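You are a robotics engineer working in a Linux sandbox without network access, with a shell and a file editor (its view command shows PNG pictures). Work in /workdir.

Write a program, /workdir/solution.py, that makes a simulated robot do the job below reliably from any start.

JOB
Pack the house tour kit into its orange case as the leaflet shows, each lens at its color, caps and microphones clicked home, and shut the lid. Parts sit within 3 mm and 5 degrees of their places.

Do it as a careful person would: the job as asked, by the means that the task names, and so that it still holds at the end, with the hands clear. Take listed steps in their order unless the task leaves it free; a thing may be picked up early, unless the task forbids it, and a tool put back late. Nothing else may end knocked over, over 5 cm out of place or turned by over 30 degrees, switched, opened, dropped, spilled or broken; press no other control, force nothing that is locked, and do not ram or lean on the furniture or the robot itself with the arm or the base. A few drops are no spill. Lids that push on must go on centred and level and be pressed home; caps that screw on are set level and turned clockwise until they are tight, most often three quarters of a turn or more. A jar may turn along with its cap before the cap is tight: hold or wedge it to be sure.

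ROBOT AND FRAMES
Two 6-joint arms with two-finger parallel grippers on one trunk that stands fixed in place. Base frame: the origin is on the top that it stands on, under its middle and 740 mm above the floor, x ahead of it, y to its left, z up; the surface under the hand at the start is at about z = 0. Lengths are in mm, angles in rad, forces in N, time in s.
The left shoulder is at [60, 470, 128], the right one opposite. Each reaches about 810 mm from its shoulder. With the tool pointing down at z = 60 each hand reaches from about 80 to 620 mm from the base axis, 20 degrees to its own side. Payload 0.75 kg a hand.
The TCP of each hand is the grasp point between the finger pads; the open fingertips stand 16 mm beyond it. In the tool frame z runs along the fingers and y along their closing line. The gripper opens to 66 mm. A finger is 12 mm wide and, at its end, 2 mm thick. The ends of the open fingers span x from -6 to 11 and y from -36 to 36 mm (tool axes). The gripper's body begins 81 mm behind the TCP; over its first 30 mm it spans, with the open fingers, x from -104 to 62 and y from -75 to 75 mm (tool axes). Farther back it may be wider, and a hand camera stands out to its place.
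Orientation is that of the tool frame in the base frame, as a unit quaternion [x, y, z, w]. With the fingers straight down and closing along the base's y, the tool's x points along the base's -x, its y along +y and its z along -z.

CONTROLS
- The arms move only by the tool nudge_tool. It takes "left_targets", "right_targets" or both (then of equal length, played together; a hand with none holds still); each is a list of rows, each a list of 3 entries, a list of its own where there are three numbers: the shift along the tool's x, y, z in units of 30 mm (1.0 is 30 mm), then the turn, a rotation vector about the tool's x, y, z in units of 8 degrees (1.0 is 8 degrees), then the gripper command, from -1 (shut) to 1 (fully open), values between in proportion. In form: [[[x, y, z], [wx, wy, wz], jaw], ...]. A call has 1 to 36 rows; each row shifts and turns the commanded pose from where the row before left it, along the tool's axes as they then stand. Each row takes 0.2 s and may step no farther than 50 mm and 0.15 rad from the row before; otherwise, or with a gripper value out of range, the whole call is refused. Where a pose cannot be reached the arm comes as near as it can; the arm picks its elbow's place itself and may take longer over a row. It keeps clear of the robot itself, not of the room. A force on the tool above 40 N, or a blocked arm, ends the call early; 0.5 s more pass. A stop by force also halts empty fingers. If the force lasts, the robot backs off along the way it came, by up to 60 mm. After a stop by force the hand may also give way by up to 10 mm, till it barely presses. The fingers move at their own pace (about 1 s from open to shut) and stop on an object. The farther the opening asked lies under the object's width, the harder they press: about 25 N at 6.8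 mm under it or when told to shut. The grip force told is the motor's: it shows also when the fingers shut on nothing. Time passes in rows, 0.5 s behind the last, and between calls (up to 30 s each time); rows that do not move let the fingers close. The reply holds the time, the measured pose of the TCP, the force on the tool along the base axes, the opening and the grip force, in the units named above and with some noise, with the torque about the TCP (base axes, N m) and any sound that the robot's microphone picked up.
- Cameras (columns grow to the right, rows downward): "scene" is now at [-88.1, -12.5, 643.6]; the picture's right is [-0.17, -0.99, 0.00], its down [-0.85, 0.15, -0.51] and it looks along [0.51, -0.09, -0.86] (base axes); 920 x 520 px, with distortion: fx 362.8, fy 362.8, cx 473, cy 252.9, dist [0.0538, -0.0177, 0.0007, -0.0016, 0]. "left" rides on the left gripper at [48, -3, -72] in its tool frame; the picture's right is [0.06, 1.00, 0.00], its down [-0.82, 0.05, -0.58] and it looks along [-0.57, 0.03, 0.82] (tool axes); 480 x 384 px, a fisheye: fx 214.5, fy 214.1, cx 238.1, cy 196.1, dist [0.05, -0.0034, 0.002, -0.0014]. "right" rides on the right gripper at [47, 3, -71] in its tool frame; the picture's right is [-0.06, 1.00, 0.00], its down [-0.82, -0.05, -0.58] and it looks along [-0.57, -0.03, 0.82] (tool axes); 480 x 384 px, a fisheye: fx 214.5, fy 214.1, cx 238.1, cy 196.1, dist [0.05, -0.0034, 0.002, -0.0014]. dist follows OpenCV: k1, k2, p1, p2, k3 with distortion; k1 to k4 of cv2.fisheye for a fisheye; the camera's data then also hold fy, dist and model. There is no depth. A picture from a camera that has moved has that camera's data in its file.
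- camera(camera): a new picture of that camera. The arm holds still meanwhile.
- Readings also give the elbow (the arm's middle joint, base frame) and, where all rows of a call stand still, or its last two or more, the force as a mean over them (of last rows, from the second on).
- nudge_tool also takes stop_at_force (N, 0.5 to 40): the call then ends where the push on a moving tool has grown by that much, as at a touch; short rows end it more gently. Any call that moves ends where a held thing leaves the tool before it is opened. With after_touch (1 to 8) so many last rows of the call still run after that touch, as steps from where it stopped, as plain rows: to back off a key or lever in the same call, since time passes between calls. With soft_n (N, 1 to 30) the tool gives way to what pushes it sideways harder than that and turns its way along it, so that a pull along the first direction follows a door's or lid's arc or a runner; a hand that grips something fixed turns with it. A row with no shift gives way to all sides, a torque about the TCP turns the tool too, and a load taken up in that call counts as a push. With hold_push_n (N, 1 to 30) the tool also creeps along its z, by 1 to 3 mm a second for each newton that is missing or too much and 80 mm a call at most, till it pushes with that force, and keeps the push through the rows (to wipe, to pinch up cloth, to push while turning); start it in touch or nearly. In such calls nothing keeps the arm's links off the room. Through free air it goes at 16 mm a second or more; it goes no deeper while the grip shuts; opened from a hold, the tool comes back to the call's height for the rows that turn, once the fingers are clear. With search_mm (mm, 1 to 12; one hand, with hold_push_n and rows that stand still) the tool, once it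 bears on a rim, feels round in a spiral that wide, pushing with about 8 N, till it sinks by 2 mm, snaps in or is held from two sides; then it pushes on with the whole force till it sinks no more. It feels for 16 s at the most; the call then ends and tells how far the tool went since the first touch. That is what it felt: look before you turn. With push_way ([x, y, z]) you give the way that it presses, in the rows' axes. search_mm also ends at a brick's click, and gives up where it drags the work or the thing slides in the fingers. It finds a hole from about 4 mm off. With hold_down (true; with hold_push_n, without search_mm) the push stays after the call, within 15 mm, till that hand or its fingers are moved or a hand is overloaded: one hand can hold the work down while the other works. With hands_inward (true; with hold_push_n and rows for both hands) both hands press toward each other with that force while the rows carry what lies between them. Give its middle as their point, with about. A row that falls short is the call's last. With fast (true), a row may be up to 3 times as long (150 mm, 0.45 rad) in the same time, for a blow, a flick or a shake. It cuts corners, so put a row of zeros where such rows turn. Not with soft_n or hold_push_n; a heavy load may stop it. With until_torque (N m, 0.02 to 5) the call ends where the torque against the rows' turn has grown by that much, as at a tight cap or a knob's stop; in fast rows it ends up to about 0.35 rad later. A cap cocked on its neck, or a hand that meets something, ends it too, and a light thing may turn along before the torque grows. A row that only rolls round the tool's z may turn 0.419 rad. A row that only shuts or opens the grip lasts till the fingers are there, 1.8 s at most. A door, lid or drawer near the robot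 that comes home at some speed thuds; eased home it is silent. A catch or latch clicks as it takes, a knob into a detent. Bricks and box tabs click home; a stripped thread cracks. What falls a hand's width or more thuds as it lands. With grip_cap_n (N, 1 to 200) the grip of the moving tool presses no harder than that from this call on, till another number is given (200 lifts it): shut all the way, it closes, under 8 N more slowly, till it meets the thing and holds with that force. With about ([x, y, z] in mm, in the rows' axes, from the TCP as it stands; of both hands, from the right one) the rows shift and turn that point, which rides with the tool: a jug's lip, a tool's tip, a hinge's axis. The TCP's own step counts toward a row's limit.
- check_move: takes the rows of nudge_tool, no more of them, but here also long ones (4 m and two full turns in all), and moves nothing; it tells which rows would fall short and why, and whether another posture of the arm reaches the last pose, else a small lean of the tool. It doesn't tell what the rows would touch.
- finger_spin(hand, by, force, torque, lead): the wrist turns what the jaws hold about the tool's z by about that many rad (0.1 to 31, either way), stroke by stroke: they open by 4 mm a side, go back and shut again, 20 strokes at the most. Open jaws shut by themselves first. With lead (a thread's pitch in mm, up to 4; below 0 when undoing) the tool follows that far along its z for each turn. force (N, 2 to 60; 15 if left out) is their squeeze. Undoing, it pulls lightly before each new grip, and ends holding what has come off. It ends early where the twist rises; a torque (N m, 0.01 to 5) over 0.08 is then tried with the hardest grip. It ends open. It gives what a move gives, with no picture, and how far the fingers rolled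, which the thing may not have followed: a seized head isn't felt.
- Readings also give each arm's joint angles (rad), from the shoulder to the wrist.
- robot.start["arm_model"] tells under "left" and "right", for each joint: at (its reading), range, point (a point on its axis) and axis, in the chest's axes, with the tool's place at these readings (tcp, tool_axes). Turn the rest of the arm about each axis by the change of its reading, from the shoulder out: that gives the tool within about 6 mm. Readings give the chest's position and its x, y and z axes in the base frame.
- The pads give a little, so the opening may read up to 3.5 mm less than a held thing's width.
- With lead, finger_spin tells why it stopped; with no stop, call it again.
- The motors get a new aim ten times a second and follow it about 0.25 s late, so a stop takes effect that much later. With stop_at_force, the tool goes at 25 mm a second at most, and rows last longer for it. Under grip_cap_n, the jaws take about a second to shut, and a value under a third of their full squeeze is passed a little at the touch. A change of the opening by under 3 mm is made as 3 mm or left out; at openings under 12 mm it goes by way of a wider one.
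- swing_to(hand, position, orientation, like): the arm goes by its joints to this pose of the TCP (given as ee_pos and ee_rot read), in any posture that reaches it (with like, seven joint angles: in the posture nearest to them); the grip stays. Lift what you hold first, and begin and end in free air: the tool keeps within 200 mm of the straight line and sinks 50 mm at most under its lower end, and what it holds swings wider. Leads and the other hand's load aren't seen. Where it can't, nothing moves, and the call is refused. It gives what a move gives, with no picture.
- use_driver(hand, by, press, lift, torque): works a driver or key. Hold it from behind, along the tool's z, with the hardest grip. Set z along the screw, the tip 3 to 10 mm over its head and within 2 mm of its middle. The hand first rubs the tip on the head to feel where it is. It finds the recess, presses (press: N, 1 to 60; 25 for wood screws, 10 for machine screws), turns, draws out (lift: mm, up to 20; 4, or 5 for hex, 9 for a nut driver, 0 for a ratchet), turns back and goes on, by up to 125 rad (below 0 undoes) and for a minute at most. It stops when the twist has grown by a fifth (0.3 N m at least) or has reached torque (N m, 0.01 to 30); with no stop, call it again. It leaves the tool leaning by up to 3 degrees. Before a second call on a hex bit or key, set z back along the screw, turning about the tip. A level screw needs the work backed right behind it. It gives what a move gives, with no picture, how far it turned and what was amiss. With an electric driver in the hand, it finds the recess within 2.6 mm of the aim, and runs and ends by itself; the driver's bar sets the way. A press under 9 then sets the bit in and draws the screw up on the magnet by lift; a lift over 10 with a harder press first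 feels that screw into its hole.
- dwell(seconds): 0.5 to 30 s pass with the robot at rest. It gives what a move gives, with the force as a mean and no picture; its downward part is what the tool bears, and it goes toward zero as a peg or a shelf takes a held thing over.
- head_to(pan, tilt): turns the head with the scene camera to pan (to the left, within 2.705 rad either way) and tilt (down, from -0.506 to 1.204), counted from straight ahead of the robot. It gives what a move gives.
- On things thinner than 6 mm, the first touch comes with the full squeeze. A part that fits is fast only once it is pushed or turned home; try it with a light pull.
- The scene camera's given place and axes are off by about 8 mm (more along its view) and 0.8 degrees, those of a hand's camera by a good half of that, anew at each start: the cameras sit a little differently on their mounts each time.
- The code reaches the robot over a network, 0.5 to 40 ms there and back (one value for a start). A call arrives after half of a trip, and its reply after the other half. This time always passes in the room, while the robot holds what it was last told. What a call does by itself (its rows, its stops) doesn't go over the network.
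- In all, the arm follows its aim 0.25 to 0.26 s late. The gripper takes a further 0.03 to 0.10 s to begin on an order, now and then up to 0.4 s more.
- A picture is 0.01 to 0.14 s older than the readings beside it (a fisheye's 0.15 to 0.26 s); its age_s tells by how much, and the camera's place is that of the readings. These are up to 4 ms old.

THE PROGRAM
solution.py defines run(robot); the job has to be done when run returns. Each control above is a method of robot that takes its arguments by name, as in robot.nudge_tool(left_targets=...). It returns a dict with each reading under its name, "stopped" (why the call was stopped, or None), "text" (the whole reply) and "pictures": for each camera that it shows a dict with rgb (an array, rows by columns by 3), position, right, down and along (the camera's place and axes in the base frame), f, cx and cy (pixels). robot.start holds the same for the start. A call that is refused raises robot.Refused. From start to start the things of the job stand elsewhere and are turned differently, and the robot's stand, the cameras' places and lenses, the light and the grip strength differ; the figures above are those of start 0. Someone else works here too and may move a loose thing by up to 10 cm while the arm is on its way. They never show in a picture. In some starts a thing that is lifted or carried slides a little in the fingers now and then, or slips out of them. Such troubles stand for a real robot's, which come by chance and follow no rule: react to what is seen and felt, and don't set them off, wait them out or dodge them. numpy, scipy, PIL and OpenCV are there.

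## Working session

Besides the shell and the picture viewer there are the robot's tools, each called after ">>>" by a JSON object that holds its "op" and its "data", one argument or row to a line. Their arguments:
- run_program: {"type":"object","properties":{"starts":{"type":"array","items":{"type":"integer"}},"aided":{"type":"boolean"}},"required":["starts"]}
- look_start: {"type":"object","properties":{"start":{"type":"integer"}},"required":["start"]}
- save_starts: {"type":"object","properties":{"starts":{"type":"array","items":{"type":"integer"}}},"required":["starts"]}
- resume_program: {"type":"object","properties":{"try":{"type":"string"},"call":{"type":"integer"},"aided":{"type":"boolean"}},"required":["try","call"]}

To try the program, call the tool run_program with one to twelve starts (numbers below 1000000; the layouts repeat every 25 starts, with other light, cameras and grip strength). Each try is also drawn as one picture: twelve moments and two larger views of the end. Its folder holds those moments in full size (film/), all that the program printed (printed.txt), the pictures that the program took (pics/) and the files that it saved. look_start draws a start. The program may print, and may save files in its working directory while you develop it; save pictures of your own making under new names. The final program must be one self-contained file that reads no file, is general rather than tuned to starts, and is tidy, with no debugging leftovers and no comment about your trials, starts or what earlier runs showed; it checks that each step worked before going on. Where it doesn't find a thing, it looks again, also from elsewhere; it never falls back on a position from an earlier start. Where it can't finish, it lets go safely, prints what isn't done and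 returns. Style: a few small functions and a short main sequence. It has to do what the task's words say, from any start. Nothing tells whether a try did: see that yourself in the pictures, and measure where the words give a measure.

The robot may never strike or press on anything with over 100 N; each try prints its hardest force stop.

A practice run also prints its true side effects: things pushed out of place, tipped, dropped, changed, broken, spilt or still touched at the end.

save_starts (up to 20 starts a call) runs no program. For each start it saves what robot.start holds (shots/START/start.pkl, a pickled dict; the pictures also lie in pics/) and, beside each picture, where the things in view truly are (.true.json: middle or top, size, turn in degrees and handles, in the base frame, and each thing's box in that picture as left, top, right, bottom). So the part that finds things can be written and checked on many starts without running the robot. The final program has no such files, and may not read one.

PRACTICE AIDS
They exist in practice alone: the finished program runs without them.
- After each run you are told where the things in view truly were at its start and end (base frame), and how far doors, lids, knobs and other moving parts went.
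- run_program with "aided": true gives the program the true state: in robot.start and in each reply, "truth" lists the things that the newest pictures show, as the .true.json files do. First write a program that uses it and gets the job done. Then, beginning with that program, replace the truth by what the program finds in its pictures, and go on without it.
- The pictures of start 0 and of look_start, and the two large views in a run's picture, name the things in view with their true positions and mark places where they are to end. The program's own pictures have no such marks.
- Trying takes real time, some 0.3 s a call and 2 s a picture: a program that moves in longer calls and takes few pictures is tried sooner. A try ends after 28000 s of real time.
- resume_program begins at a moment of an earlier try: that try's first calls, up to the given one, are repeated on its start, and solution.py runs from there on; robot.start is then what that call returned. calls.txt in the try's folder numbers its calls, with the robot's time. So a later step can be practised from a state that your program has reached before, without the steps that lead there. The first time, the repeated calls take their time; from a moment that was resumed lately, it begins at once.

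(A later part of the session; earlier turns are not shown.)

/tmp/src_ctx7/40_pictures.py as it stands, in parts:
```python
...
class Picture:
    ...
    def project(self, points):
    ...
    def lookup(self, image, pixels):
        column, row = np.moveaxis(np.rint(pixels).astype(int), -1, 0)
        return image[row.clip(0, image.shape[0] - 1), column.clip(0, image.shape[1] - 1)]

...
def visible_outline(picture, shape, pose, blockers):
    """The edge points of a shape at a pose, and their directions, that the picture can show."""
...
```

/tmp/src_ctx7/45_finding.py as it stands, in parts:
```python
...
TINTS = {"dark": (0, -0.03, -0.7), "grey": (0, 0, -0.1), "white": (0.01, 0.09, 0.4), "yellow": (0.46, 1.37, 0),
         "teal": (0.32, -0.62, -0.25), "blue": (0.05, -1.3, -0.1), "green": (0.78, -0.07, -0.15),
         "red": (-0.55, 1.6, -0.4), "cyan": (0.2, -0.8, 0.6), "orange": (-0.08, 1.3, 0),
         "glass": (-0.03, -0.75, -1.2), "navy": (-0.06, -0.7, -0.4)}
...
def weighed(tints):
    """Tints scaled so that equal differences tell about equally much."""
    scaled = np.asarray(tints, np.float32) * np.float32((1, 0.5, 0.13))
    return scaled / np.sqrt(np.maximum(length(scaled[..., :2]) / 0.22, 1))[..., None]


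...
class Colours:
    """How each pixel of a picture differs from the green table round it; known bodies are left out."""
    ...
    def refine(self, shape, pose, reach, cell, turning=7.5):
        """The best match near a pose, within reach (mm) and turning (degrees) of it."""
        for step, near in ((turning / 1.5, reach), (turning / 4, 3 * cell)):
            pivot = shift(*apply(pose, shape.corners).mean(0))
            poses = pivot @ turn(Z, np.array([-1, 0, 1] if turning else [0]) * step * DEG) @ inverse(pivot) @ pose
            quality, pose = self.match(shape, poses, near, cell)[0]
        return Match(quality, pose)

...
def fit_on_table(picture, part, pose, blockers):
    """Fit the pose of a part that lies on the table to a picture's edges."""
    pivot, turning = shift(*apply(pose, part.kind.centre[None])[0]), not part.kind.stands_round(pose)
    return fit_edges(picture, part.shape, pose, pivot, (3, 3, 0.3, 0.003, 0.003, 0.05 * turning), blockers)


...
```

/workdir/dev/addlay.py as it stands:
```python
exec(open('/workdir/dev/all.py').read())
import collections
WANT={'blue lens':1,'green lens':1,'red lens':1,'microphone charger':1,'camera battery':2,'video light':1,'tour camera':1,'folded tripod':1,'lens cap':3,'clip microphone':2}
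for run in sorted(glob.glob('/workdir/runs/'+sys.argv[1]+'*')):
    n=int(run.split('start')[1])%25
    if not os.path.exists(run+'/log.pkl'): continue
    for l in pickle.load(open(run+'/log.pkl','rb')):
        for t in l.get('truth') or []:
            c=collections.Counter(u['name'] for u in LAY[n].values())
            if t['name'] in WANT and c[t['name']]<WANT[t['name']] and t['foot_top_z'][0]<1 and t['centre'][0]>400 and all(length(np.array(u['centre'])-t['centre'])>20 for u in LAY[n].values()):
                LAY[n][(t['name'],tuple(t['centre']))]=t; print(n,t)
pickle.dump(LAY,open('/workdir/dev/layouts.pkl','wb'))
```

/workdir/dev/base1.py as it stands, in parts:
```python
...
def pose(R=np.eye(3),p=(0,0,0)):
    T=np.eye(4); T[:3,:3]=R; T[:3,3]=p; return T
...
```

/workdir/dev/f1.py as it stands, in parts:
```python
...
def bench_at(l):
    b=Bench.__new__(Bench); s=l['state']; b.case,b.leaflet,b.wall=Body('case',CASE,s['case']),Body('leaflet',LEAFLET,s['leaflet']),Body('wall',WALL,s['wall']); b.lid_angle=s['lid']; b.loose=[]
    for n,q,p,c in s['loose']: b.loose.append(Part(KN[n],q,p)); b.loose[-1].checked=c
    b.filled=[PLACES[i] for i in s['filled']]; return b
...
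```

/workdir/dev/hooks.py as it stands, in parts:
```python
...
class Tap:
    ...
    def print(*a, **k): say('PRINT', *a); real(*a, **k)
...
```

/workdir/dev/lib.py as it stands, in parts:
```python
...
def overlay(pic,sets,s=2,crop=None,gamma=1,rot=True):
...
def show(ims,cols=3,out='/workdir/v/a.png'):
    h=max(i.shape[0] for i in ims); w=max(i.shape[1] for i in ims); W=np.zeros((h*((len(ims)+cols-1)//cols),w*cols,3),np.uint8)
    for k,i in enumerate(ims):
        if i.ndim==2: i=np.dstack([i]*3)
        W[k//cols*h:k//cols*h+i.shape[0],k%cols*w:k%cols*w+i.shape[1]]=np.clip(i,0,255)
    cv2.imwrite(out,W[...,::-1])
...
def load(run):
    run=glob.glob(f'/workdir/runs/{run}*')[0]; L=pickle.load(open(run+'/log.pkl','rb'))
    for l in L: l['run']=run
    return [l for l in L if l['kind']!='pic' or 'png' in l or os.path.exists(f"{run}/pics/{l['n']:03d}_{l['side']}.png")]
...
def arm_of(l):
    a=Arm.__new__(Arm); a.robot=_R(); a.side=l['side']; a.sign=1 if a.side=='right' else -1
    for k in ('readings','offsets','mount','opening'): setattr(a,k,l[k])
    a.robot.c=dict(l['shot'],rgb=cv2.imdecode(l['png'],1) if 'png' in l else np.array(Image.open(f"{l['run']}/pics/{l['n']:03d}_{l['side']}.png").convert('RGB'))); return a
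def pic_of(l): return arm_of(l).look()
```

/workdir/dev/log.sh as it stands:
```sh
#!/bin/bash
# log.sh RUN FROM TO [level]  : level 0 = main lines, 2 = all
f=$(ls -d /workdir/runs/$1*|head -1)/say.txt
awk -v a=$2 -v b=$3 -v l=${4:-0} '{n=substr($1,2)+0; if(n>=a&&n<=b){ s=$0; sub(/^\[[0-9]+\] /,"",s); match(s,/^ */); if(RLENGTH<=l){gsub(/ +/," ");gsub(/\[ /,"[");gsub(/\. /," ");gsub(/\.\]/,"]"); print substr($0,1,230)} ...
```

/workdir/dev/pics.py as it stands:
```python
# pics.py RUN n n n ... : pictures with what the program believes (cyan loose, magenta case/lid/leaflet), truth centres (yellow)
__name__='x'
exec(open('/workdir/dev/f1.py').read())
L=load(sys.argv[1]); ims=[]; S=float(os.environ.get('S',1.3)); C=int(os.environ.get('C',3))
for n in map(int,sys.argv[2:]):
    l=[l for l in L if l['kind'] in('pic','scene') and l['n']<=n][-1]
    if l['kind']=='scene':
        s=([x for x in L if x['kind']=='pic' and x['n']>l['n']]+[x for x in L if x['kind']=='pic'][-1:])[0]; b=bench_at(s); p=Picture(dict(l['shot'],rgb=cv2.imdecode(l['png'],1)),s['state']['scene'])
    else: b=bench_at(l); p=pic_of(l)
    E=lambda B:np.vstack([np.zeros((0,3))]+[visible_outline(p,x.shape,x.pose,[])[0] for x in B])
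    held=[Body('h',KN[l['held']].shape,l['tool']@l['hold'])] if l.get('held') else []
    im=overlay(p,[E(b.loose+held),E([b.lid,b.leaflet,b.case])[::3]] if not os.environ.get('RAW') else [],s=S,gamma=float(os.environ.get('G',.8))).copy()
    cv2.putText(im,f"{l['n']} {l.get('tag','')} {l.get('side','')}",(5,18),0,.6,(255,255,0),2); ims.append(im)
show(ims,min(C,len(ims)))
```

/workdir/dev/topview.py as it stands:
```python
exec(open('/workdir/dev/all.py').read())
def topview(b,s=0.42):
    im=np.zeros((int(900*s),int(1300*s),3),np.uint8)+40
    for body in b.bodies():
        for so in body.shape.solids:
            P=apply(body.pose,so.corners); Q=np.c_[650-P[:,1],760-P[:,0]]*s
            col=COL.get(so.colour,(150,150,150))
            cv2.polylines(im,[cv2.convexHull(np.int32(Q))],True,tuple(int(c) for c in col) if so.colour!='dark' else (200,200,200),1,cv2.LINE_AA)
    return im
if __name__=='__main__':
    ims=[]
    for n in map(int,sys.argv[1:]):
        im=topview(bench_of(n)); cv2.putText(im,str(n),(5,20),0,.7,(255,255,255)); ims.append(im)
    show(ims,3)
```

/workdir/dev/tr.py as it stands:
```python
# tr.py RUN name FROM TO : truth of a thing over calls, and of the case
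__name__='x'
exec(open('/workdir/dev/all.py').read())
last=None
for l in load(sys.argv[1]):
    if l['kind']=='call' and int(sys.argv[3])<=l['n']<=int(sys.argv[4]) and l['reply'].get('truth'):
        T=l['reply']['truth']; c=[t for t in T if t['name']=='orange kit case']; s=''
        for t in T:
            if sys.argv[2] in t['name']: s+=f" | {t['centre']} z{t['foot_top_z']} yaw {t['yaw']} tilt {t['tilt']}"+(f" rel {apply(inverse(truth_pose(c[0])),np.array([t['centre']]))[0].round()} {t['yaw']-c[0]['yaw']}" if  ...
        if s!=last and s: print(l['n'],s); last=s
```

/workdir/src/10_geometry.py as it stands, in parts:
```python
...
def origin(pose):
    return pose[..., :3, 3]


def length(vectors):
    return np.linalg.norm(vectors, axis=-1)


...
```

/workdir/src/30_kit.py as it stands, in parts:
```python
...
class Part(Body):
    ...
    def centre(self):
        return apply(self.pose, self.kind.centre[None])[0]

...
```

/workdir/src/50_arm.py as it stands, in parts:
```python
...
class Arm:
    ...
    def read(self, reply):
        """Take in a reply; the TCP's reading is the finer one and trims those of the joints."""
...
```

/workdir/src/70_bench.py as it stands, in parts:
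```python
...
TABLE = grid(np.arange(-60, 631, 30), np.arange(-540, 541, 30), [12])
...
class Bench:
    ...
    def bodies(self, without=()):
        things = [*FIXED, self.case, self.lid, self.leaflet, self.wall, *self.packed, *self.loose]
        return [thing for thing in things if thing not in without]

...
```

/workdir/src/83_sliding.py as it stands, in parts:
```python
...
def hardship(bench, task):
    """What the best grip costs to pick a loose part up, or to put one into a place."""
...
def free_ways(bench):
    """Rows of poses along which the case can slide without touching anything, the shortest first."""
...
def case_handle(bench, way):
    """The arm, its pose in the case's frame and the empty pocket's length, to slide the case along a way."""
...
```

```bash
cd /workdir && for d in runs/025*; do echo "== $d"; grep -h "SLIDE\|spread\|slid \|  slide" $d/say.txt | sed 's/  */ /g; s/\[ /[/g; s/\. / /g' | awk '/SLIDE/{if(l)print l; l=$0} /spread/{l=l" | "$0} / slide /{s=$0} / slid /{l=l" | "s" | "$0} END{print l}' | cut -c1-250; done
```

```text
== runs/025_start125

== runs/025_start126
[578] SLIDE [-75 -25 0 -0 -0 29.8] right 73.0 | [591] spread 73.0 59.7 5.6
== runs/025_start129
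[69] SLIDE [-25 0 0 -0 -0 14.9] left 67.0 | [81] spread 67.0 54.2 3.7 | [90] slide [-2.7 -4.9 6.5] 60.2 [4.5 -16.9 12.8] | [93] slid [-4.2 0.1 0.4 0 -0 -9.1]
== runs/025_start130

== runs/025_start133
[220] SLIDE [25 -75 0 -0 -0 29.8] right 73.0 | [231] spread 73.0 61.4 7.0
== runs/025_start134
[96] SLIDE [-50 -25 -0 0 -0 -14.9] right 67.0 | [106] spread 67.0 54.7 2.8 | [115] slide [12.7 -6.7 3.4] 58.6 [4.2 -19 12.6] | [119] slid [1.1 3.7 1.6 -0.5 0.2 -2 ]
== runs/025_start135
[99] SLIDE [-50 -125 0 0 -0 0.] right 67.0 | [111] spread 67.0 54.6 2.6
== runs/025_start139

== runs/025_start140
[273] SLIDE [-25 -50 0 -0 -0 29.8] right 73.0 | [284] spread 73.0 61.4 2.9
== runs/025_start142
[211] SLIDE [-25 0 0 0 -0 14.9] right 73.0 | [223] spread 73.0 61.1 4.4
== runs/025_start144
[323] SLIDE [50 -50 0 -0 0 29.8] left 73.0 | [335] spread 73.0 60.5 1.9
[456] SLIDE [50 -50 0 0 0 14.9] right 73.0 | [469] spread 73.0 59.9 3.1 | [478] slide [-32.4 22.7 2.2] 62.9 [-14.5 3.2 14.2] | [481] slid [-14.4 42.4 -1.4 0.3 0.2 -5.4]
[505] SLIDE [-0 -100 0 0 0 -44.8] right 73.0 | [522] spread 73.0 61.0 -5.2 | [531] slide [-18.4 20.6 7.5] 64.5 [-3.8 19 15 ] | [534] slid [-30 -13.2 1.7 0 0 7 ]
== runs/025_start145
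```

```bash
cd /workdir && dev/log.sh 025_start129 30 900 0 | grep "MOVE\|PRINT\|SLIDE\|examine\|MISSED" | cut -c1-150 | head -64
```

```text
[37] MOVE tripod left 27.6 packs 0 110.8
[40] examine 0.83 0.8 0.8 E 2 -3 0 y-0
[69] SLIDE [-25 0 0 -0 -0 14.9] left 67.0
[93] MOVE camera right 26.0 via 15 219.6
[97] examine 0.96 0.67 1.7 E 1 -1 1 y-0
[114] MOVE camera right 58.0 packs 0 258.5
[117] examine 0.9 0.78 1.3 E -1 -0 -0 y-0
[158] PRINT Setback: no free way for the left arm.
[159] PRINT Setback: no free way for the left arm.
[178] MOVE light right 22.0 packs 15 400.6
[181] examine 0.87 0.8 0.7 E -0 -2 0 y-0
[215] MOVE battery right 13.0 packs 30 446.9
[218] examine 0.55 1.0 3.3 E -1 1 0 y0
[218] PRINT Setback: the battery is not where it was seen.
[223] MOVE battery right 13.0 packs 30 464.3
[226] examine 0.59 0.87 2.0 E 0 1 -0 y-0
[226] PRINT Setback: the battery is not where it was seen.
[231] MOVE battery right 13.0 packs 30 482.6
[234] examine 0.82 0.72 2.6 E -1 1 -0 y2
[273] MOVE battery right 13.0 packs 15 541.6
[276] examine 0.75 0.84 1.5 E -1 0 -0 y-1
[285] PRINT Setback: the right arm cannot reach.
[302] MOVE battery right 13.0 packs 15 584.2
[305] examine 0.64 0.93 2.4 E -0 -0 -0 y-1
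[313] PRINT Setback: the right arm cannot reach.
[330] MOVE battery right 13.0 packs 15 627.6
[333] examine 0.67 0.8 1.8 E 1 0 -0 y-1
[341] PRINT Setback: the right arm cannot reach.
[356] MOVE battery right 13.0 packs 15 667.5
[359] examine 0.97 1.0 1.1 E -2 -1 1 y-0
[369] PRINT Setback: the right arm cannot reach.
[385] MOVE battery right 13.0 packs 15 711.5
[388] examine 0.97 0.95 0.7 E -2 -0 1 y0
[397] PRINT Setback: the right arm cannot reach.
[415] MOVE battery right 13.0 packs 15 755.2
[418] examine 0.53 0.98 1.2 E 1 1 0 y-0
[418] PRINT Setback: the battery is not where it was seen.
[418] PRINT FAILED battery the battery is not where it was seen
[421] MOVE blue lens left 34.0 packs 15 770.5
[424] examine 0.95 0.7 0.5 E 2 0 -0 y0
[456] MOVE green lens left 34.0 packs 15 816.5
[459] examine 0.94 0.83 1.3 E 2 -0 -1 y0
[489] MOVE red lens left 34.0 packs 45 857.7
[492] examine 0.81 0.69 1.1 E 3 1 -0 y0
[531] MOVE cap left 38.8 packs 15 921.4
[534] examine 0.9 0.62 0.8 E 2 0 1 y0
[563] MOVE cap left 38.8 packs 15 970.6
[566] examine 0.89 0.85 0.5 E 2 0 -0 y0
[593] MOVE cap left 38.8 packs 15 1012.9
[596] examine 0.8 0.72 1.2 E 2 -0 1 y0
[625] MOVE charger right 38.0 via 30 1067.0
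[628] examine 0.83 1.0 2.5 E -2 0 2 y28 TILT
[646] MOVE charger right 38.0 packs 60 1103.3
[650] examine 0.52 0.34 21.3 E 8 -17 1 y-37 TILT
[650] PRINT Setback: the charger is not where it was seen.
[655] MOVE charger right 38.0 packs 60 1128.2
[658] examine 0.54 0.64 3.6 E -1 -2 0 y-44 TILT
[658] PRINT Setback: the charger is not where it was seen.
[663] MOVE charger right 38.0 packs 45 1148.9
[666] examine 0.82 0.9 1.5 E -1 -1 1 y-44 TILT
[700] MOVE microphone right 23.8 via 45 1202.2
[703] examine 0.88 0.81 1.5 E -1 1 1 y1
[721] MOVE microphone right 23.8 packs 30 1237.1
[724] examine 0.94 0.92 1.4 E -1 0 -0 y-180
```

```bash
cd /workdir && dev/log.sh 025_start145 30 900 0 | grep "MOVE\|PRINT\|SLIDE\|examine\|MISSED\|inspected" | cut -c1-120 | head -24; echo; dev/log.sh 025_start130 30 900 0 | grep "MOVE\|PRINT\|SLIDE\|examine\|MISSED" | cut -c1-120 | head -64; python3 dev/addlay.py 025 | tail -3; python3 dev/topview.py 20 5 19 4
```

```text
[38] inspected tripod 0.78 E -1 2 -0 y-0
[38] MOVE tripod left 27.6 via 60 110.8
[43] examine 0.31 0.18 55.8 E 11 55 0 y4
[43] PRINT Setback: the tripod is not where it was seen.
[51] inspected tripod 0.8 E 0 2 -0 y-0
[51] MOVE tripod left 27.6 via 60 155.2
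[54] examine 0.52 0.72 1.7 E -1 2 -0 y-1
[54] PRINT Setback: the tripod is not where it was seen.
[60] inspected tripod 0.8 E 0 3 -0 y-0
[60] MOVE tripod left 27.6 via 60 184.9
[63] examine 0.56 0.71 2.0 E -1 2 -0 y-1
[63] PRINT Setback: the tripod is not where it was seen.
[69] inspected tripod 0.79 E 0 2 -0 y-0
[69] MOVE tripod left 27.6 via 60 214.8
[72] examine 0.52 0.76 1.3 E -1 2 -0 y-1
[72] PRINT Setback: the tripod is not where it was seen.
[78] inspected tripod 0.79 E -1 2 -0 y-0
[78] MOVE tripod left 27.6 via 60 244.8
[81] examine 0.52 0.72 1.2 E -1 2 -0 y-1
[81] PRINT Setback: the tripod is not where it was seen.
[87] inspected tripod 0.79 E 0 2 -0 y-0
[87] MOVE tripod left 27.6 via 60 274.1
[90] examine 0.56 0.71 1.6 E -1 2 -0 y-1
[90] PRINT Setback: the tripod is not where it was seen.

[37] MOVE tripod left 27.6 via 0 111.7
[40] examine 0.91 0.84 1.1 E -0 3 -1 y-0
[58] MOVE tripod right 27.6 packs 15 145.6
[62] examine 0.01 0.03 24.7 E 71 26 -0 y-9
[62] PRINT Setback: the tripod is not where it was seen.
[69] MOVE tripod right 27.6 packs 30 178.2
[73] examine 0.82 0.72 2.9 E -2 2 -1 y-0
[108] MOVE camera right 58.0 packs 0 249.1
[111] examine 0.89 0.86 0.9 E 0 1 -0 y-1
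[148] MOVE light right 22.0 packs 0 305.4
[151] examine 0.81 0.66 3.1 E 2 2 -1 y-1
[188] MOVE battery right 13.0 packs 30 366.3
[191] examine 0.73 0.69 4.0 E 3 5 0 y0
[212] MISSED [-2.9 -1.2 -0.7 -0.3 0.7 0.2] T -7.6 -1.5 z25.0 yaw 0 tilt 1
[222] MISSED [-3.6 -1.1 -0.6 -0.1 0.8 0.1] T -7.6 -1.5 z25.0 yaw 0 tilt 1
[232] MISSED [-2.4 -1.4 -1 -0.5 1.2 0 ] T -6.3 -0.9 z25.0 yaw 0 tilt 1
[247] MISSED [-4.7 -0.6 -0.9 -0 1 0.1] T -9.1 0.2 z25.0 yaw 0 tilt 1
[259] MISSED [-3.2 0.3 -0.9 -0.3 1 0.1] T -7.8 0.7 z25.0 yaw 0 tilt 1
[272] MISSED [-3.6 -2.1 -0.9 -0.2 1 0.1] T -7.9 -2.4 z25.0 yaw 0 tilt 1
[282] MISSED [2.9 -0.9 -1.5 0 0.2 0.1] T -1.8 -0.5 z24.0 yaw 0 tilt 2
[293] MISSED [-5.2 -1.5 -1 -0.2 0.9 0.2] T -9.4 -0.8 z25.0 yaw 0 tilt 1
[294] PRINT Setback: the battery does not go in.
[317] MOVE battery right 13.0 packs 30 554.4
[320] examine 0.45 0.35 14.0 E -2 15 0 y-9
[320] PRINT Setback: the battery is not where it was seen.
[331] MOVE battery right 13.0 via 15 592.8
[334] examine 0.61 0.29 3.1 E -1 6 -0 y-24
[334] PRINT Setback: the battery is not where it was seen.
[345] MOVE battery right 34.0 via 15 633.3
[348] examine 0.26 0.18 21.9 E 8 -10 0 y-14
[348] PRINT Setback: the battery is not where it was seen.
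[371] MOVE battery right 13.0 packs 30 718.6
[374] examine 0.41 0.09 11.4 E -7 11 0 y7
[374] PRINT Setback: the battery is not where it was seen.
[481] MOVE battery right 13.0 packs 30 1042.3
[484] examine 0.41 0.18 14.3 E -6 14 0 y1
[484] PRINT Setback: the battery is not where it was seen.
[484] PRINT FAILED battery the battery is not where it was seen
[493] MOVE battery right 13.0 packs 15 1082.5
[496] examine 0.62 0.41 3.9 E -0 6 -0 y-24
[500] PRINT Setback: the grip missed the battery.
[511] MOVE battery right 13.0 packs 30 1126.2
[514] examine 0.47 0.4 11.3 E -2 14 0 y-12
[514] PRINT Setback: the battery is not where it was seen.
[525] MOVE battery right 13.0 packs 15 1164.8
[528] examine 0.46 0.4 11.1 E 1 13 -0 y-14
[528] PRINT Setback: the battery is not where it was seen.
[539] MOVE battery right 13.0 packs 15 1203.0
[542] examine 0.55 0.33 7.7 E -6 8 0 y-10
[542] PRINT Setback: the battery is not where it was seen.
[615] MOVE battery right 13.0 packs 15 1424.2
[618] examine 0.47 0.36 11.3 E -6 14 0 y-0
[618] PRINT Setback: the battery is not where it was seen.
[629] MOVE battery right 13.0 packs 30 1463.5
[632] examine 0.47 0.43 12.2 E -3 13 -0 y-8
[632] PRINT Setback: the battery is not where it was seen.
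[632] PRINT FAILED battery the battery is not where it was seen
[633] MOVE blue lens left 34.0 packs 0 1474.1
[636] examine 0.96 0.78 1.1 E -1 1 -1 y0
[662] MOVE green lens left 34.0 packs 15 1508.3
[665] examine 0.9 0.69 1.6 E -1 0 -1 y0
[696] MOVE red lens left 34.0 packs 0 1548.8
[699] examine 0.93 0.9 1.3 E -1 0 -1 y0
[734] MOVE cap left 38.8 packs 0 1599.2
17 {'name': 'camera battery', 'centre': [545.0, -153.0, 20.0], 'size': [34.0, 13.0, 40.0], 'yaw': 61.0, 'tilt': 0, 'foot_top_z': [0.0, 40.0]}
20 {'name': 'camera battery', 'centre': [504.0, 55.0, 20.0], 'size': [34.0, 13.0, 40.0], 'yaw': -140.0, 'tilt': 0, 'foot_top_z': [0.0, 40.0]}
20 {'name': 'tour camera', 'centre': [611.0, -93.0, 21.0], 'size': [58.0, 35.0, 42.0], 'yaw': 160.0, 'tilt': 0, 'foot_top_z': [0.0, 42.0]}
```

View /workdir/v/a.png

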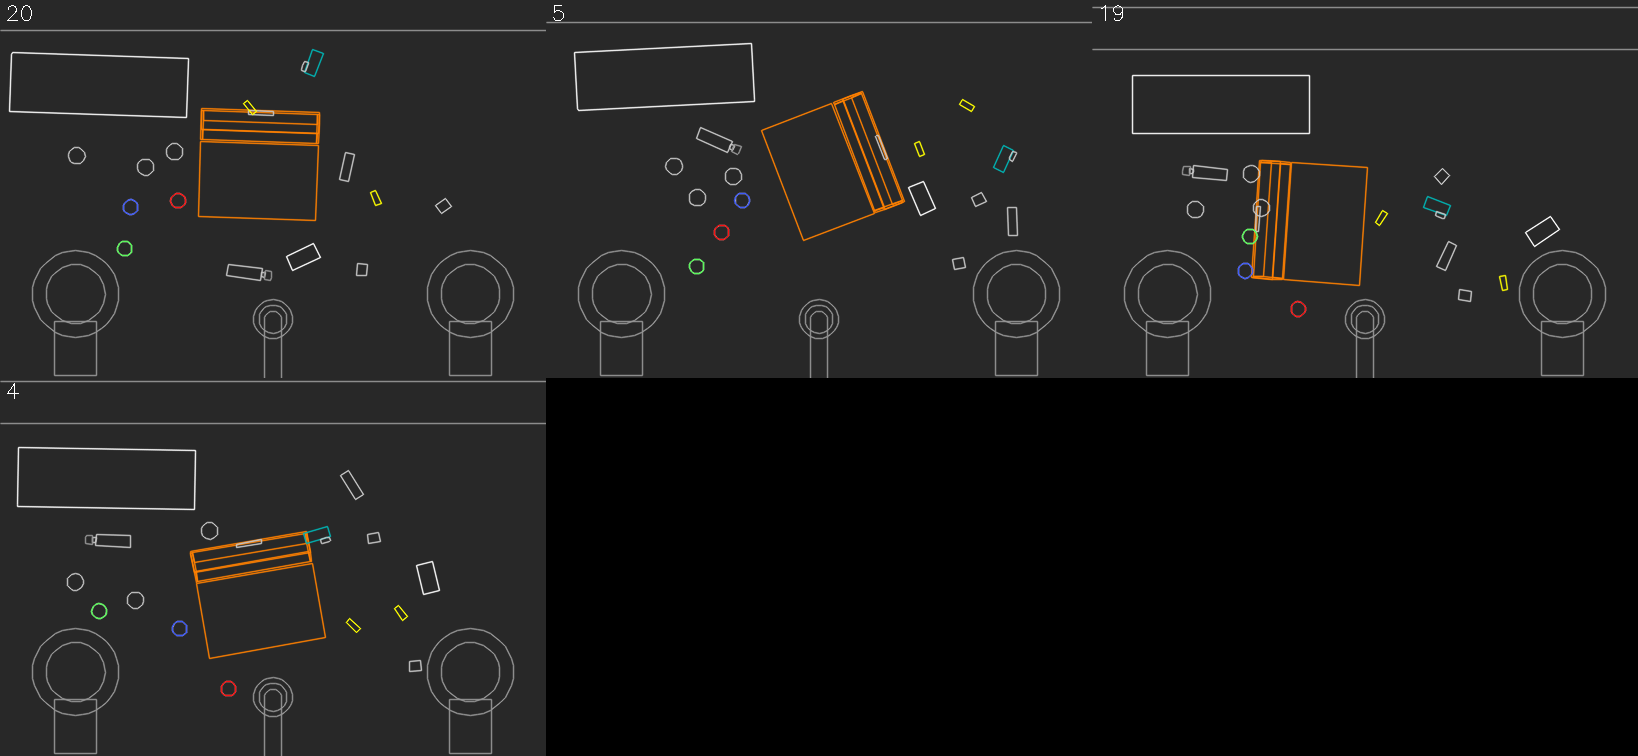

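```bash
cd /workdir && S=1 C=3 python3 dev/pics.py 025_start145 43 54 38; cp v/a.png v/b.png;  S=1 C=3 python3 dev/pics.py 025_start130 191 320 374; cp v/a.png v/c.png; S=1 C=3 python3 dev/pics.py 025_start129 218 418 650;  python3 -c "
import cv2,numpy as np
cv2.imwrite('v/a.png',np.vstack([cv2.imread('v/%s.png'%k) for k in 'bca']))"
```

```text
(no output)
```

View /workdir/v/a.png

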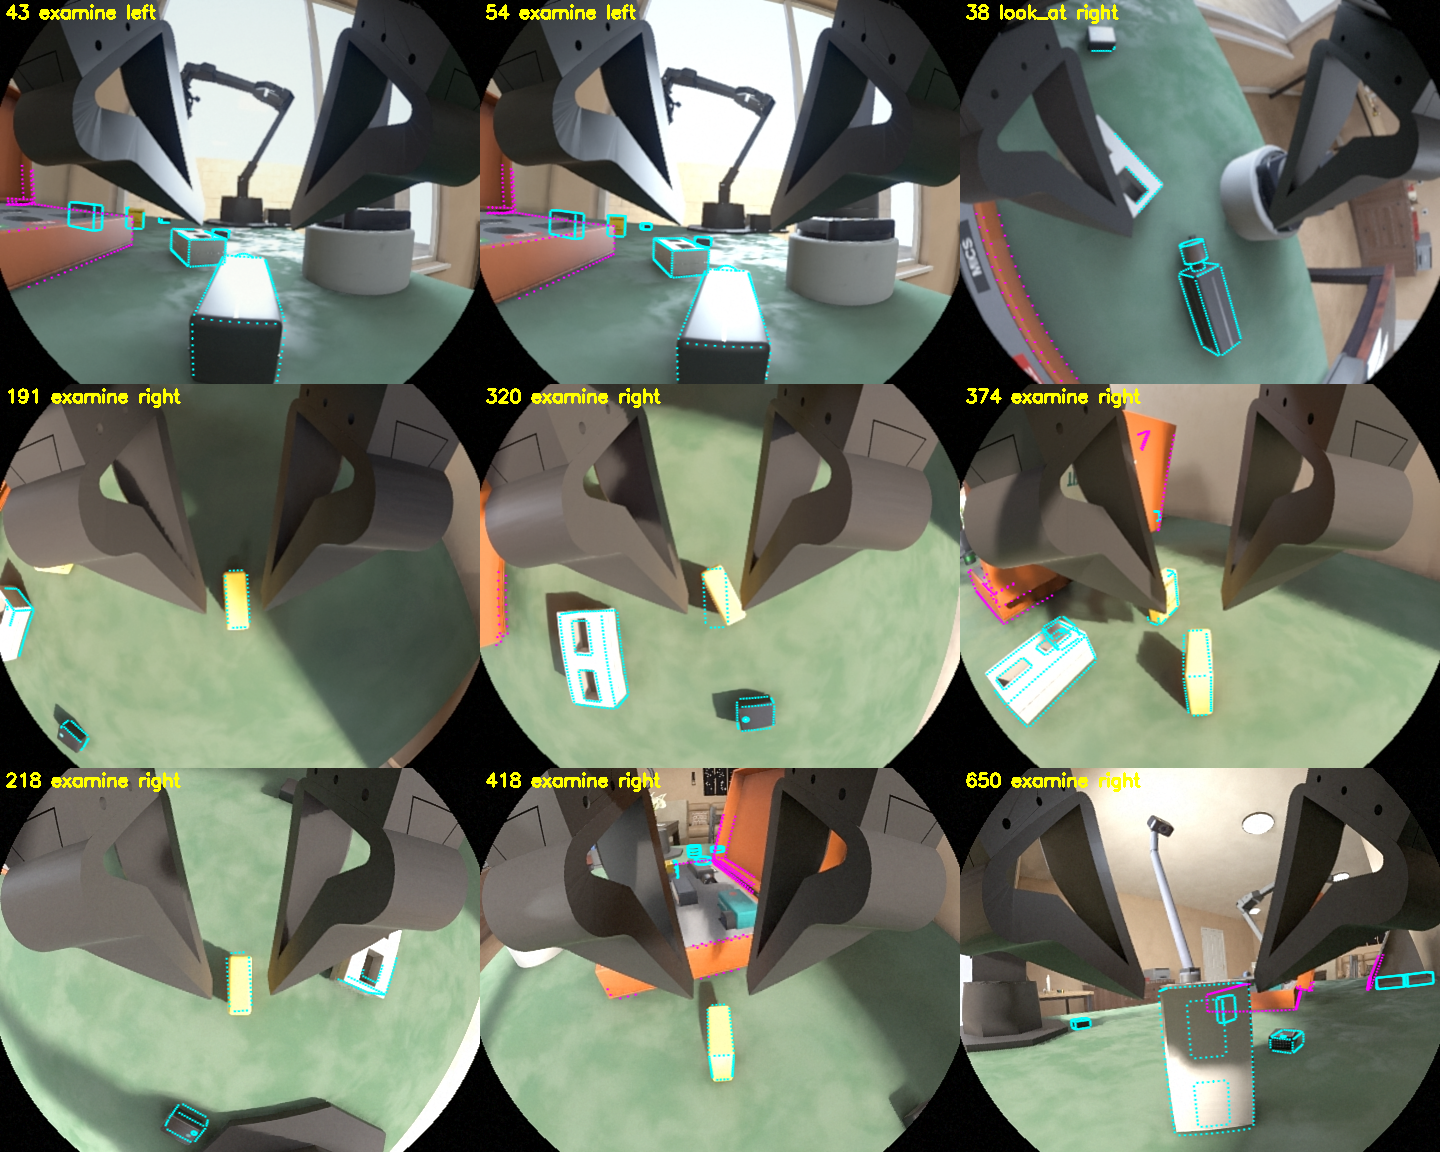

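```bash
cd /workdir && cat > dev/t2.py <<'EOF'
__name__='x'
exec(open('/workdir/dev/f1.py').read())
ims=[]
for run,n in (('025_start130',191),('025_start130',320),('025_start130',374),('025_start129',218),('025_start129',418),('025_start134',0)):
    l=[l for l in load(run) if l['kind']=='pic' and l['tag']=='examine' and (l['n']==n or n==0 and any(x[0]=='battery' and length(origin(x[2])[:2]-origin(l['tool'])[:2])<30 for x in l['state']['loose']))][0]; b=bench_at(l); p=pic_of(l)
    s=min(b.loose,key=lambda q:length(q.centre-origin(l['tool']))); o=b.bodies([s]); c=Colours(p,o); q,T=c.refine(s.shape,s.pose,20,1.0); T2,sh=fit_on_table(p,s,T,o); T3,sh3=fit_on_table(p,s,s.pose,o)
    px=p.project(s.centre+(0,0,12)); print(n,s.name,'rgb',p.lookup(p.smooth,px),'table',p.lookup(p.smooth,px+(40,60)),'excess',p.lookup(c.excess,px),weighed(TINTS['yellow'])-weighed(c.table),q,sh,sh3,origin(T2)-origin(s.pose),origin(T3)-origin(s.pose))
    ims.append(overlay(p,[visible_outline(p,s.shape,T2,[])[0],visible_outline(p,s.shape,T3,[])[0]],s=3.5,crop=(s.centre,55)))
show(ims,3)
EOF
python3 dev/t2.py
```

```text
191 battery rgb [254.96 251.54 115.29] table [40.08 44.27 34.55] excess [0.07 0.16 0.06] [0.05 0.35 0.  ] 0.72825015 0.6875000000113417 0.9687500000015467 [1.35 3.63 0.  ] [-1.26 -0.83  0.04]
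320 battery rgb [253.6  246.63 165.08] table [141.32 159.9  116.3 ] excess [0.01 0.09 0.03] [0.03 0.35 0.  ] 0.44774258 0.35294117647300977 0.21875000000154662 [1.05 9.49 0.  ] [-0.18  0.31  0.  ]
374 battery rgb [254.75 254.71 200.81] table [79.28 68.82 54.69] excess [-0.05 -0.01  0.04] [0.04 0.35 0.  ] 0.406825 0.08620689655133665 0.9827586206906651 [-6.18  8.14  0.05] [ 1.78 -1.09  0.19]
218 battery rgb [254.82 254.09 173.95] table [159.01 184.   146.7 ] excess [-0.02  0.07  0.07] [0.02 0.35 0.  ] 0.55251616 1.0 1.0 [-1.42 -2.05  0.11] [-1.42 -2.05  0.11]
418 battery rgb [254.67 254.06 168.84] table [72.78 58.76 48.6 ] excess [-0.01  0.12  0.06] [0.03 0.35 0.  ] 0.5306907 0.9827586206906651 0.9827586206906652 [ 0.18 -1.16  0.22] [ 0.19 -1.16  0.22]
0 battery rgb [207.04 180.11  57.92] table [44.08 47.09 42.89] excess [0.04 0.32 0.04] [0.03 0.35 0.  ] 0.97211164 0.8396551724126956 0.8396551724126956 [ 0.14 -0.37  0.01] [ 0.14 -0.37  0.02]
```

View /workdir/v/a.png

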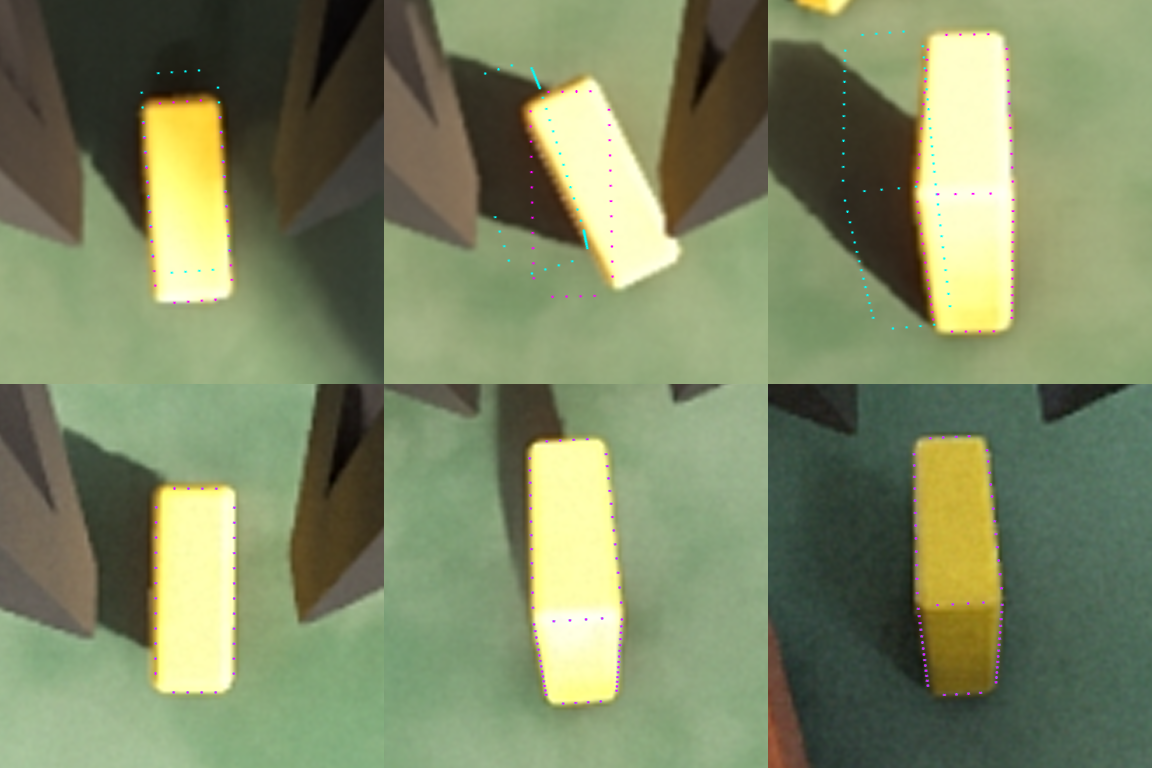

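```bash
cd /workdir && dev/log.sh 025_start129 278 290 3 | cut -c1-130; python3 dev/tr.py 025_start129 charger 0 625 | cut -c1-120; echo; dev/log.sh 025_start144 300 900 0 | grep "MOVE\|PRINT\|SLIDE\|inspected cap" | cut -c1-110 | head -30; echo; dev/log.sh 025_start140 5 40 0 | cut -c1-100 | head -16
```

```text
[278] home [0.5 -0.5 -1.1]
[279] sink 4.5 [0.3 -0.2 -2.9] -0.2 
[280] sink 9.0 [-0.4 -0.1 -6.9] 0.5 
[281] sink 13.5 [-1.7 0.8 -11.7] -0.5 
[282] sink 17.8 [-0.9 1 -17.3] 0.0 
[284] grip 13.0 11.9 [-0.4 -0.6 -1.4 -0 -0.1 0.2]
[285] PRINT Setback: the right arm cannot reach.
[290] stock 10 [('green lens', 0.78, 'E 2 3 0 y0')]
1  | [284.0, -369.0, 13.0] z[0.0, 26.0] yaw 14.0 tilt 0 rel [405.   8.  13.] 94.0
82  | [284.0, -369.0, 13.0] z[0.0, 26.0] yaw 14.0 tilt 0 rel [406.   8.  13.] 94.0
83  | [284.0, -369.0, 13.0] z[0.0, 26.0] yaw 14.0 tilt 0 rel [409.   8.  13.] 94.0
84  | [284.0, -369.0, 13.0] z[0.0, 26.0] yaw 14.0 tilt 0 rel [413.   1.  13.] 93.0
86  | [284.0, -369.0, 13.0] z[0.0, 26.0] yaw 14.0 tilt 0 rel [418.  -6.  13.] 92.0
87  | [284.0, -369.0, 13.0] z[0.0, 26.0] yaw 14.0 tilt 0 rel [419.  -5.  13.] 92.0
88  | [284.0, -369.0, 13.0] z[0.0, 26.0] yaw 14.0 tilt 0 rel [424. -13.  13.] 91.0
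90  | [284.0, -369.0, 13.0] z[0.0, 26.0] yaw 14.0 tilt 0 rel [427. -28.  13.] 89.0
91  | [284.0, -369.0, 13.0] z[0.0, 26.0] yaw 14.0 tilt 0 rel [428. -29.  13.] 89.0
92  | [284.0, -369.0, 13.0] z[0.0, 26.0] yaw 14.0 tilt 0 rel [433. -37.  13.] 88.0

[323] SLIDE [50 -50 0 -0 0 29.8] left 73.0
[347] PRINT Setback: the case is not where it was seen.
[350] MOVE blue lens left 34.0 packs 15 689.0
[368] PRINT Setback: the case is not where it was seen.
[385] MOVE blue lens left 34.0 packs 30 748.2
[421] MOVE green lens left 34.0 packs 15 800.4
[456] SLIDE [50 -50 0 0 0 14.9] right 73.0
[481] MOVE red lens left 34.0 via 60 931.5
[497] PRINT Setback: the left arm was stopped: stopped in row 5 (left hand): the held thing left the tool; the
[505] SLIDE [-0 -100 0 0 0 -44.8] right 73.0
[534] MOVE red lens right 42.0 FETCH 45 1053.3
[565] MOVE red lens right 34.0 packs 45 1115.0
[602] MOVE cap left 38.8 packs 15 1158.0
[633] MOVE cap left 38.8 packs 15 1208.4
[660] PRINT Setback: no hand can get at the cap.
[663] PRINT Setback: no hand can get at the cap.
[663] PRINT Setback: no hand can get at the cap.
[663] PRINT Setback: no hand can get at the cap.
[663] PRINT Setback: no hand can get at the cap.
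[663] PRINT Setback: no hand can get at the cap.
[663] PRINT FAILED cap no hand can get at the cap
[665] MOVE charger right 38.0 packs 45 1305.4
[711] MOVE microphone right 27.8 via 30 1373.2
[732] MOVE microphone right 23.8 packs 30 1407.0
[800] MOVE microphone right 23.8 via 45 1511.5
[823] MOVE microphone right 13.8 packs 0 1549.8

[6] case 0.91 [349.4 8.9 0 ]
[6] leaflet [504 343.4 0 ]
[9] left 0.92 1.8 [0 0 0.1 -1.8 2 0.6]
[12] left 0.82 1.9 [0 -0.2 0.5 -1.7 2 1.2]
[14] left 0.95 2.0 [-0 -0.1 0.5 -1.5 1.9 1.1]
[17] left 0.85 2.0 [-0 -0.1 0.5 -1.5 1.8 1 ]
[19] left 0.84 2.4 [-0 -0.2 0.6 -1.4 1.9 1.1]
[21] left 0.86 2.6 [0 -0.2 0.6 -1.4 1.9 1.1]
[25] right 0.89 2.6 [1.3 -0.8 -0.6 -0.8 1.4 5 ]
[28] right 0.79 7.9 [0.9 -2.2 2.2 -0.7 -0.6 4 ]
[30] right 0.85 14.1 [0.6 -1.9 1.8 -0.8 -0.8 3.5]
[32] right 0.92 21.8 [0.9 -1.6 1.2 -0.8 -0.6 3.9]
[32] PRINT Setback: the views of the case disagree.
```

```bash
cd /workdir && cat > dev/t3.py <<'EOF'
__name__='x'
exec(open('/workdir/dev/f1.py').read())
def full(run,n):
    L=load(run); l=[l for l in L if l['kind']=='pic' and l['n']<=n][-1]; b=bench_at(l); b.arms=[]; b.doubt=np.zeros(len(TABLE))
    for side in('left','right'):
        a=arm_of([x for x in L if x['kind']=='pic' and x['side']==side and x['n']<=n][-1]); a.shunned=[]; a.held=None; a.readings=[x for x in L if x['kind']=='aim' and x['side']==side and x['n']<=n][-1]['q']; b.arms.append(a)
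    return b,l
if len(sys.argv)>1:
  for run,n in (('025_start144',660),('025_start130',840),('025_start145',540)):
    b,l=full(run,n); print(run,[(p.name,p.centre.round().tolist(),round(p.quality,2),p.checked,round(p.pose[2,2],1),hardship(b,p)) for p in b.loose],[p.kind.name for p in b.empty])
  b,l=full('025_start130',840); W=list(free_ways(b)); print(len(W),[(round(d),case_handle(b,w) is not None) for d,w in W[:20]])
  for n in (25,28,30,32):
    pass
EOF
python3 dev/t3.py 1; python3 dev/tr.py 025_start140 orange 0 60 | cut -c1-100; python3 dev/tr.py 025_start129 charger 92 630 | cut -c1-70 | uniq -f1 | head; S=1 C=4 python3 dev/pics.py 025_start140 25 28 30 32
```

```text
025_start144 [('charger', [218.0, -421.0, 13.0], np.float64(0.93), False, np.float64(1.0), np.float64(4.322833535372247)), ('microphone', [58.0, -241.0, 7.0], np.float64(0.94), False, np.float64(0.0), np.float64(3.2113011716908257)), ('microphone', [344.0, -181.0, 7.0], np.float64(0.89), False, np.float64(0.0), np.float64(2.928501646913814)), ('microphone', [253.0, 406.0, 7.0], np.float64(0.75), False, np.float64(0.0), np.float64(2.278287675004689)), ('cap', [153.0, -426.0, 6.0], np.float64(0.67), True, np.float64(1.0), 40.0), ('cap', [17.0, 368.0, 6.0], np.float64(0.63), True, np.float64(1.0), 40.0), ('charger', [472.0, 545.0, 13.0], np.float64(0.81), False, np.float64(1.0), 40.0), ('cap', [-102.0, 408.0, 6.0], np.float64(0.66), False, np.float64(1.0), 40.0), ('cap', [-49.0, 409.0, 6.0], np.float64(0.63), False, np.float64(1.0), 40.0), ('cap', [85.0, 370.0, 6.0], np.float64(0.6), False, np.float64(1.0), 40.0)] ['cap', 'cap', 'charger', 'microphone', 'microphone']
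025_start130 [('charger', [633.0, 180.0, 13.0], np.float32(0.84), np.True_, np.float64(1.0), 40.0), ('charger', [289.0, -244.0, 13.0], np.float32(0.74), np.True_, np.float64(1.0), np.float64(4.853253023969303)), ('microphone', [286.0, -379.0, 7.0], np.float32(0.94), np.True_, np.float64(0.0), np.float64(2.3100224800325115)), ('microphone', [133.0, -331.0, 7.0], np.float32(0.92), np.True_, np.float64(0.0), np.float64(3.2177306639700376)), ('microphone', [314.0, -207.0, 7.0], np.float32(0.64), np.True_, np.float64(0.0), 40.0), ('microphone', [281.0, -202.0, 7.0], np.float64(0.61), False, np.float64(0.0), 40.0), ('battery', [404.0, -234.0, 20.0], np.float64(0.82), False, np.float64(1.0), np.float64(2.0784132577292196)), ('battery', [366.0, -311.0, 20.0], np.float32(0.83), False, np.float64(1.0), np.float64(1.3356034368422562))] ['battery', 'battery', 'charger', 'microphone', 'microphone']
025_start145 [('battery', [286.0, -247.0, 20.0], np.float64(0.97), False, np.float64(1.0), np.float64(1.3625973833732317)), ('tripod', [109.0, 56.0, 14.0], np.float32(0.79), False, np.float64(1.0), np.float64(6.531584933087508)), ('charger', [570.0, 215.0, 13.0], np.float64(0.61), False, np.float64(1.0), 40.0), ('battery', [502.0, 49.0, 20.0], np.float32(0.96), np.True_, np.float64(1.0), 40.0)] ['tripod', 'battery', 'battery']
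561 [(0, True), (25, True), (25, True), (25, True), (25, True), (31, True), (31, True), (35, True), (35, True), (35, True), (35, True), (40, True), (40, True), (40, True), (40, True), (40, True), (40, True), (40, True), (40, True), (47, True)]
1  | [360.0, 3.0, 18.0] z[0.0, 36.0] yaw -87.0 tilt 0
92  | [284.0, -369.0, 13.0] z[0.0, 26.0] yaw 14.0 tilt 0 rel [433. -37
```

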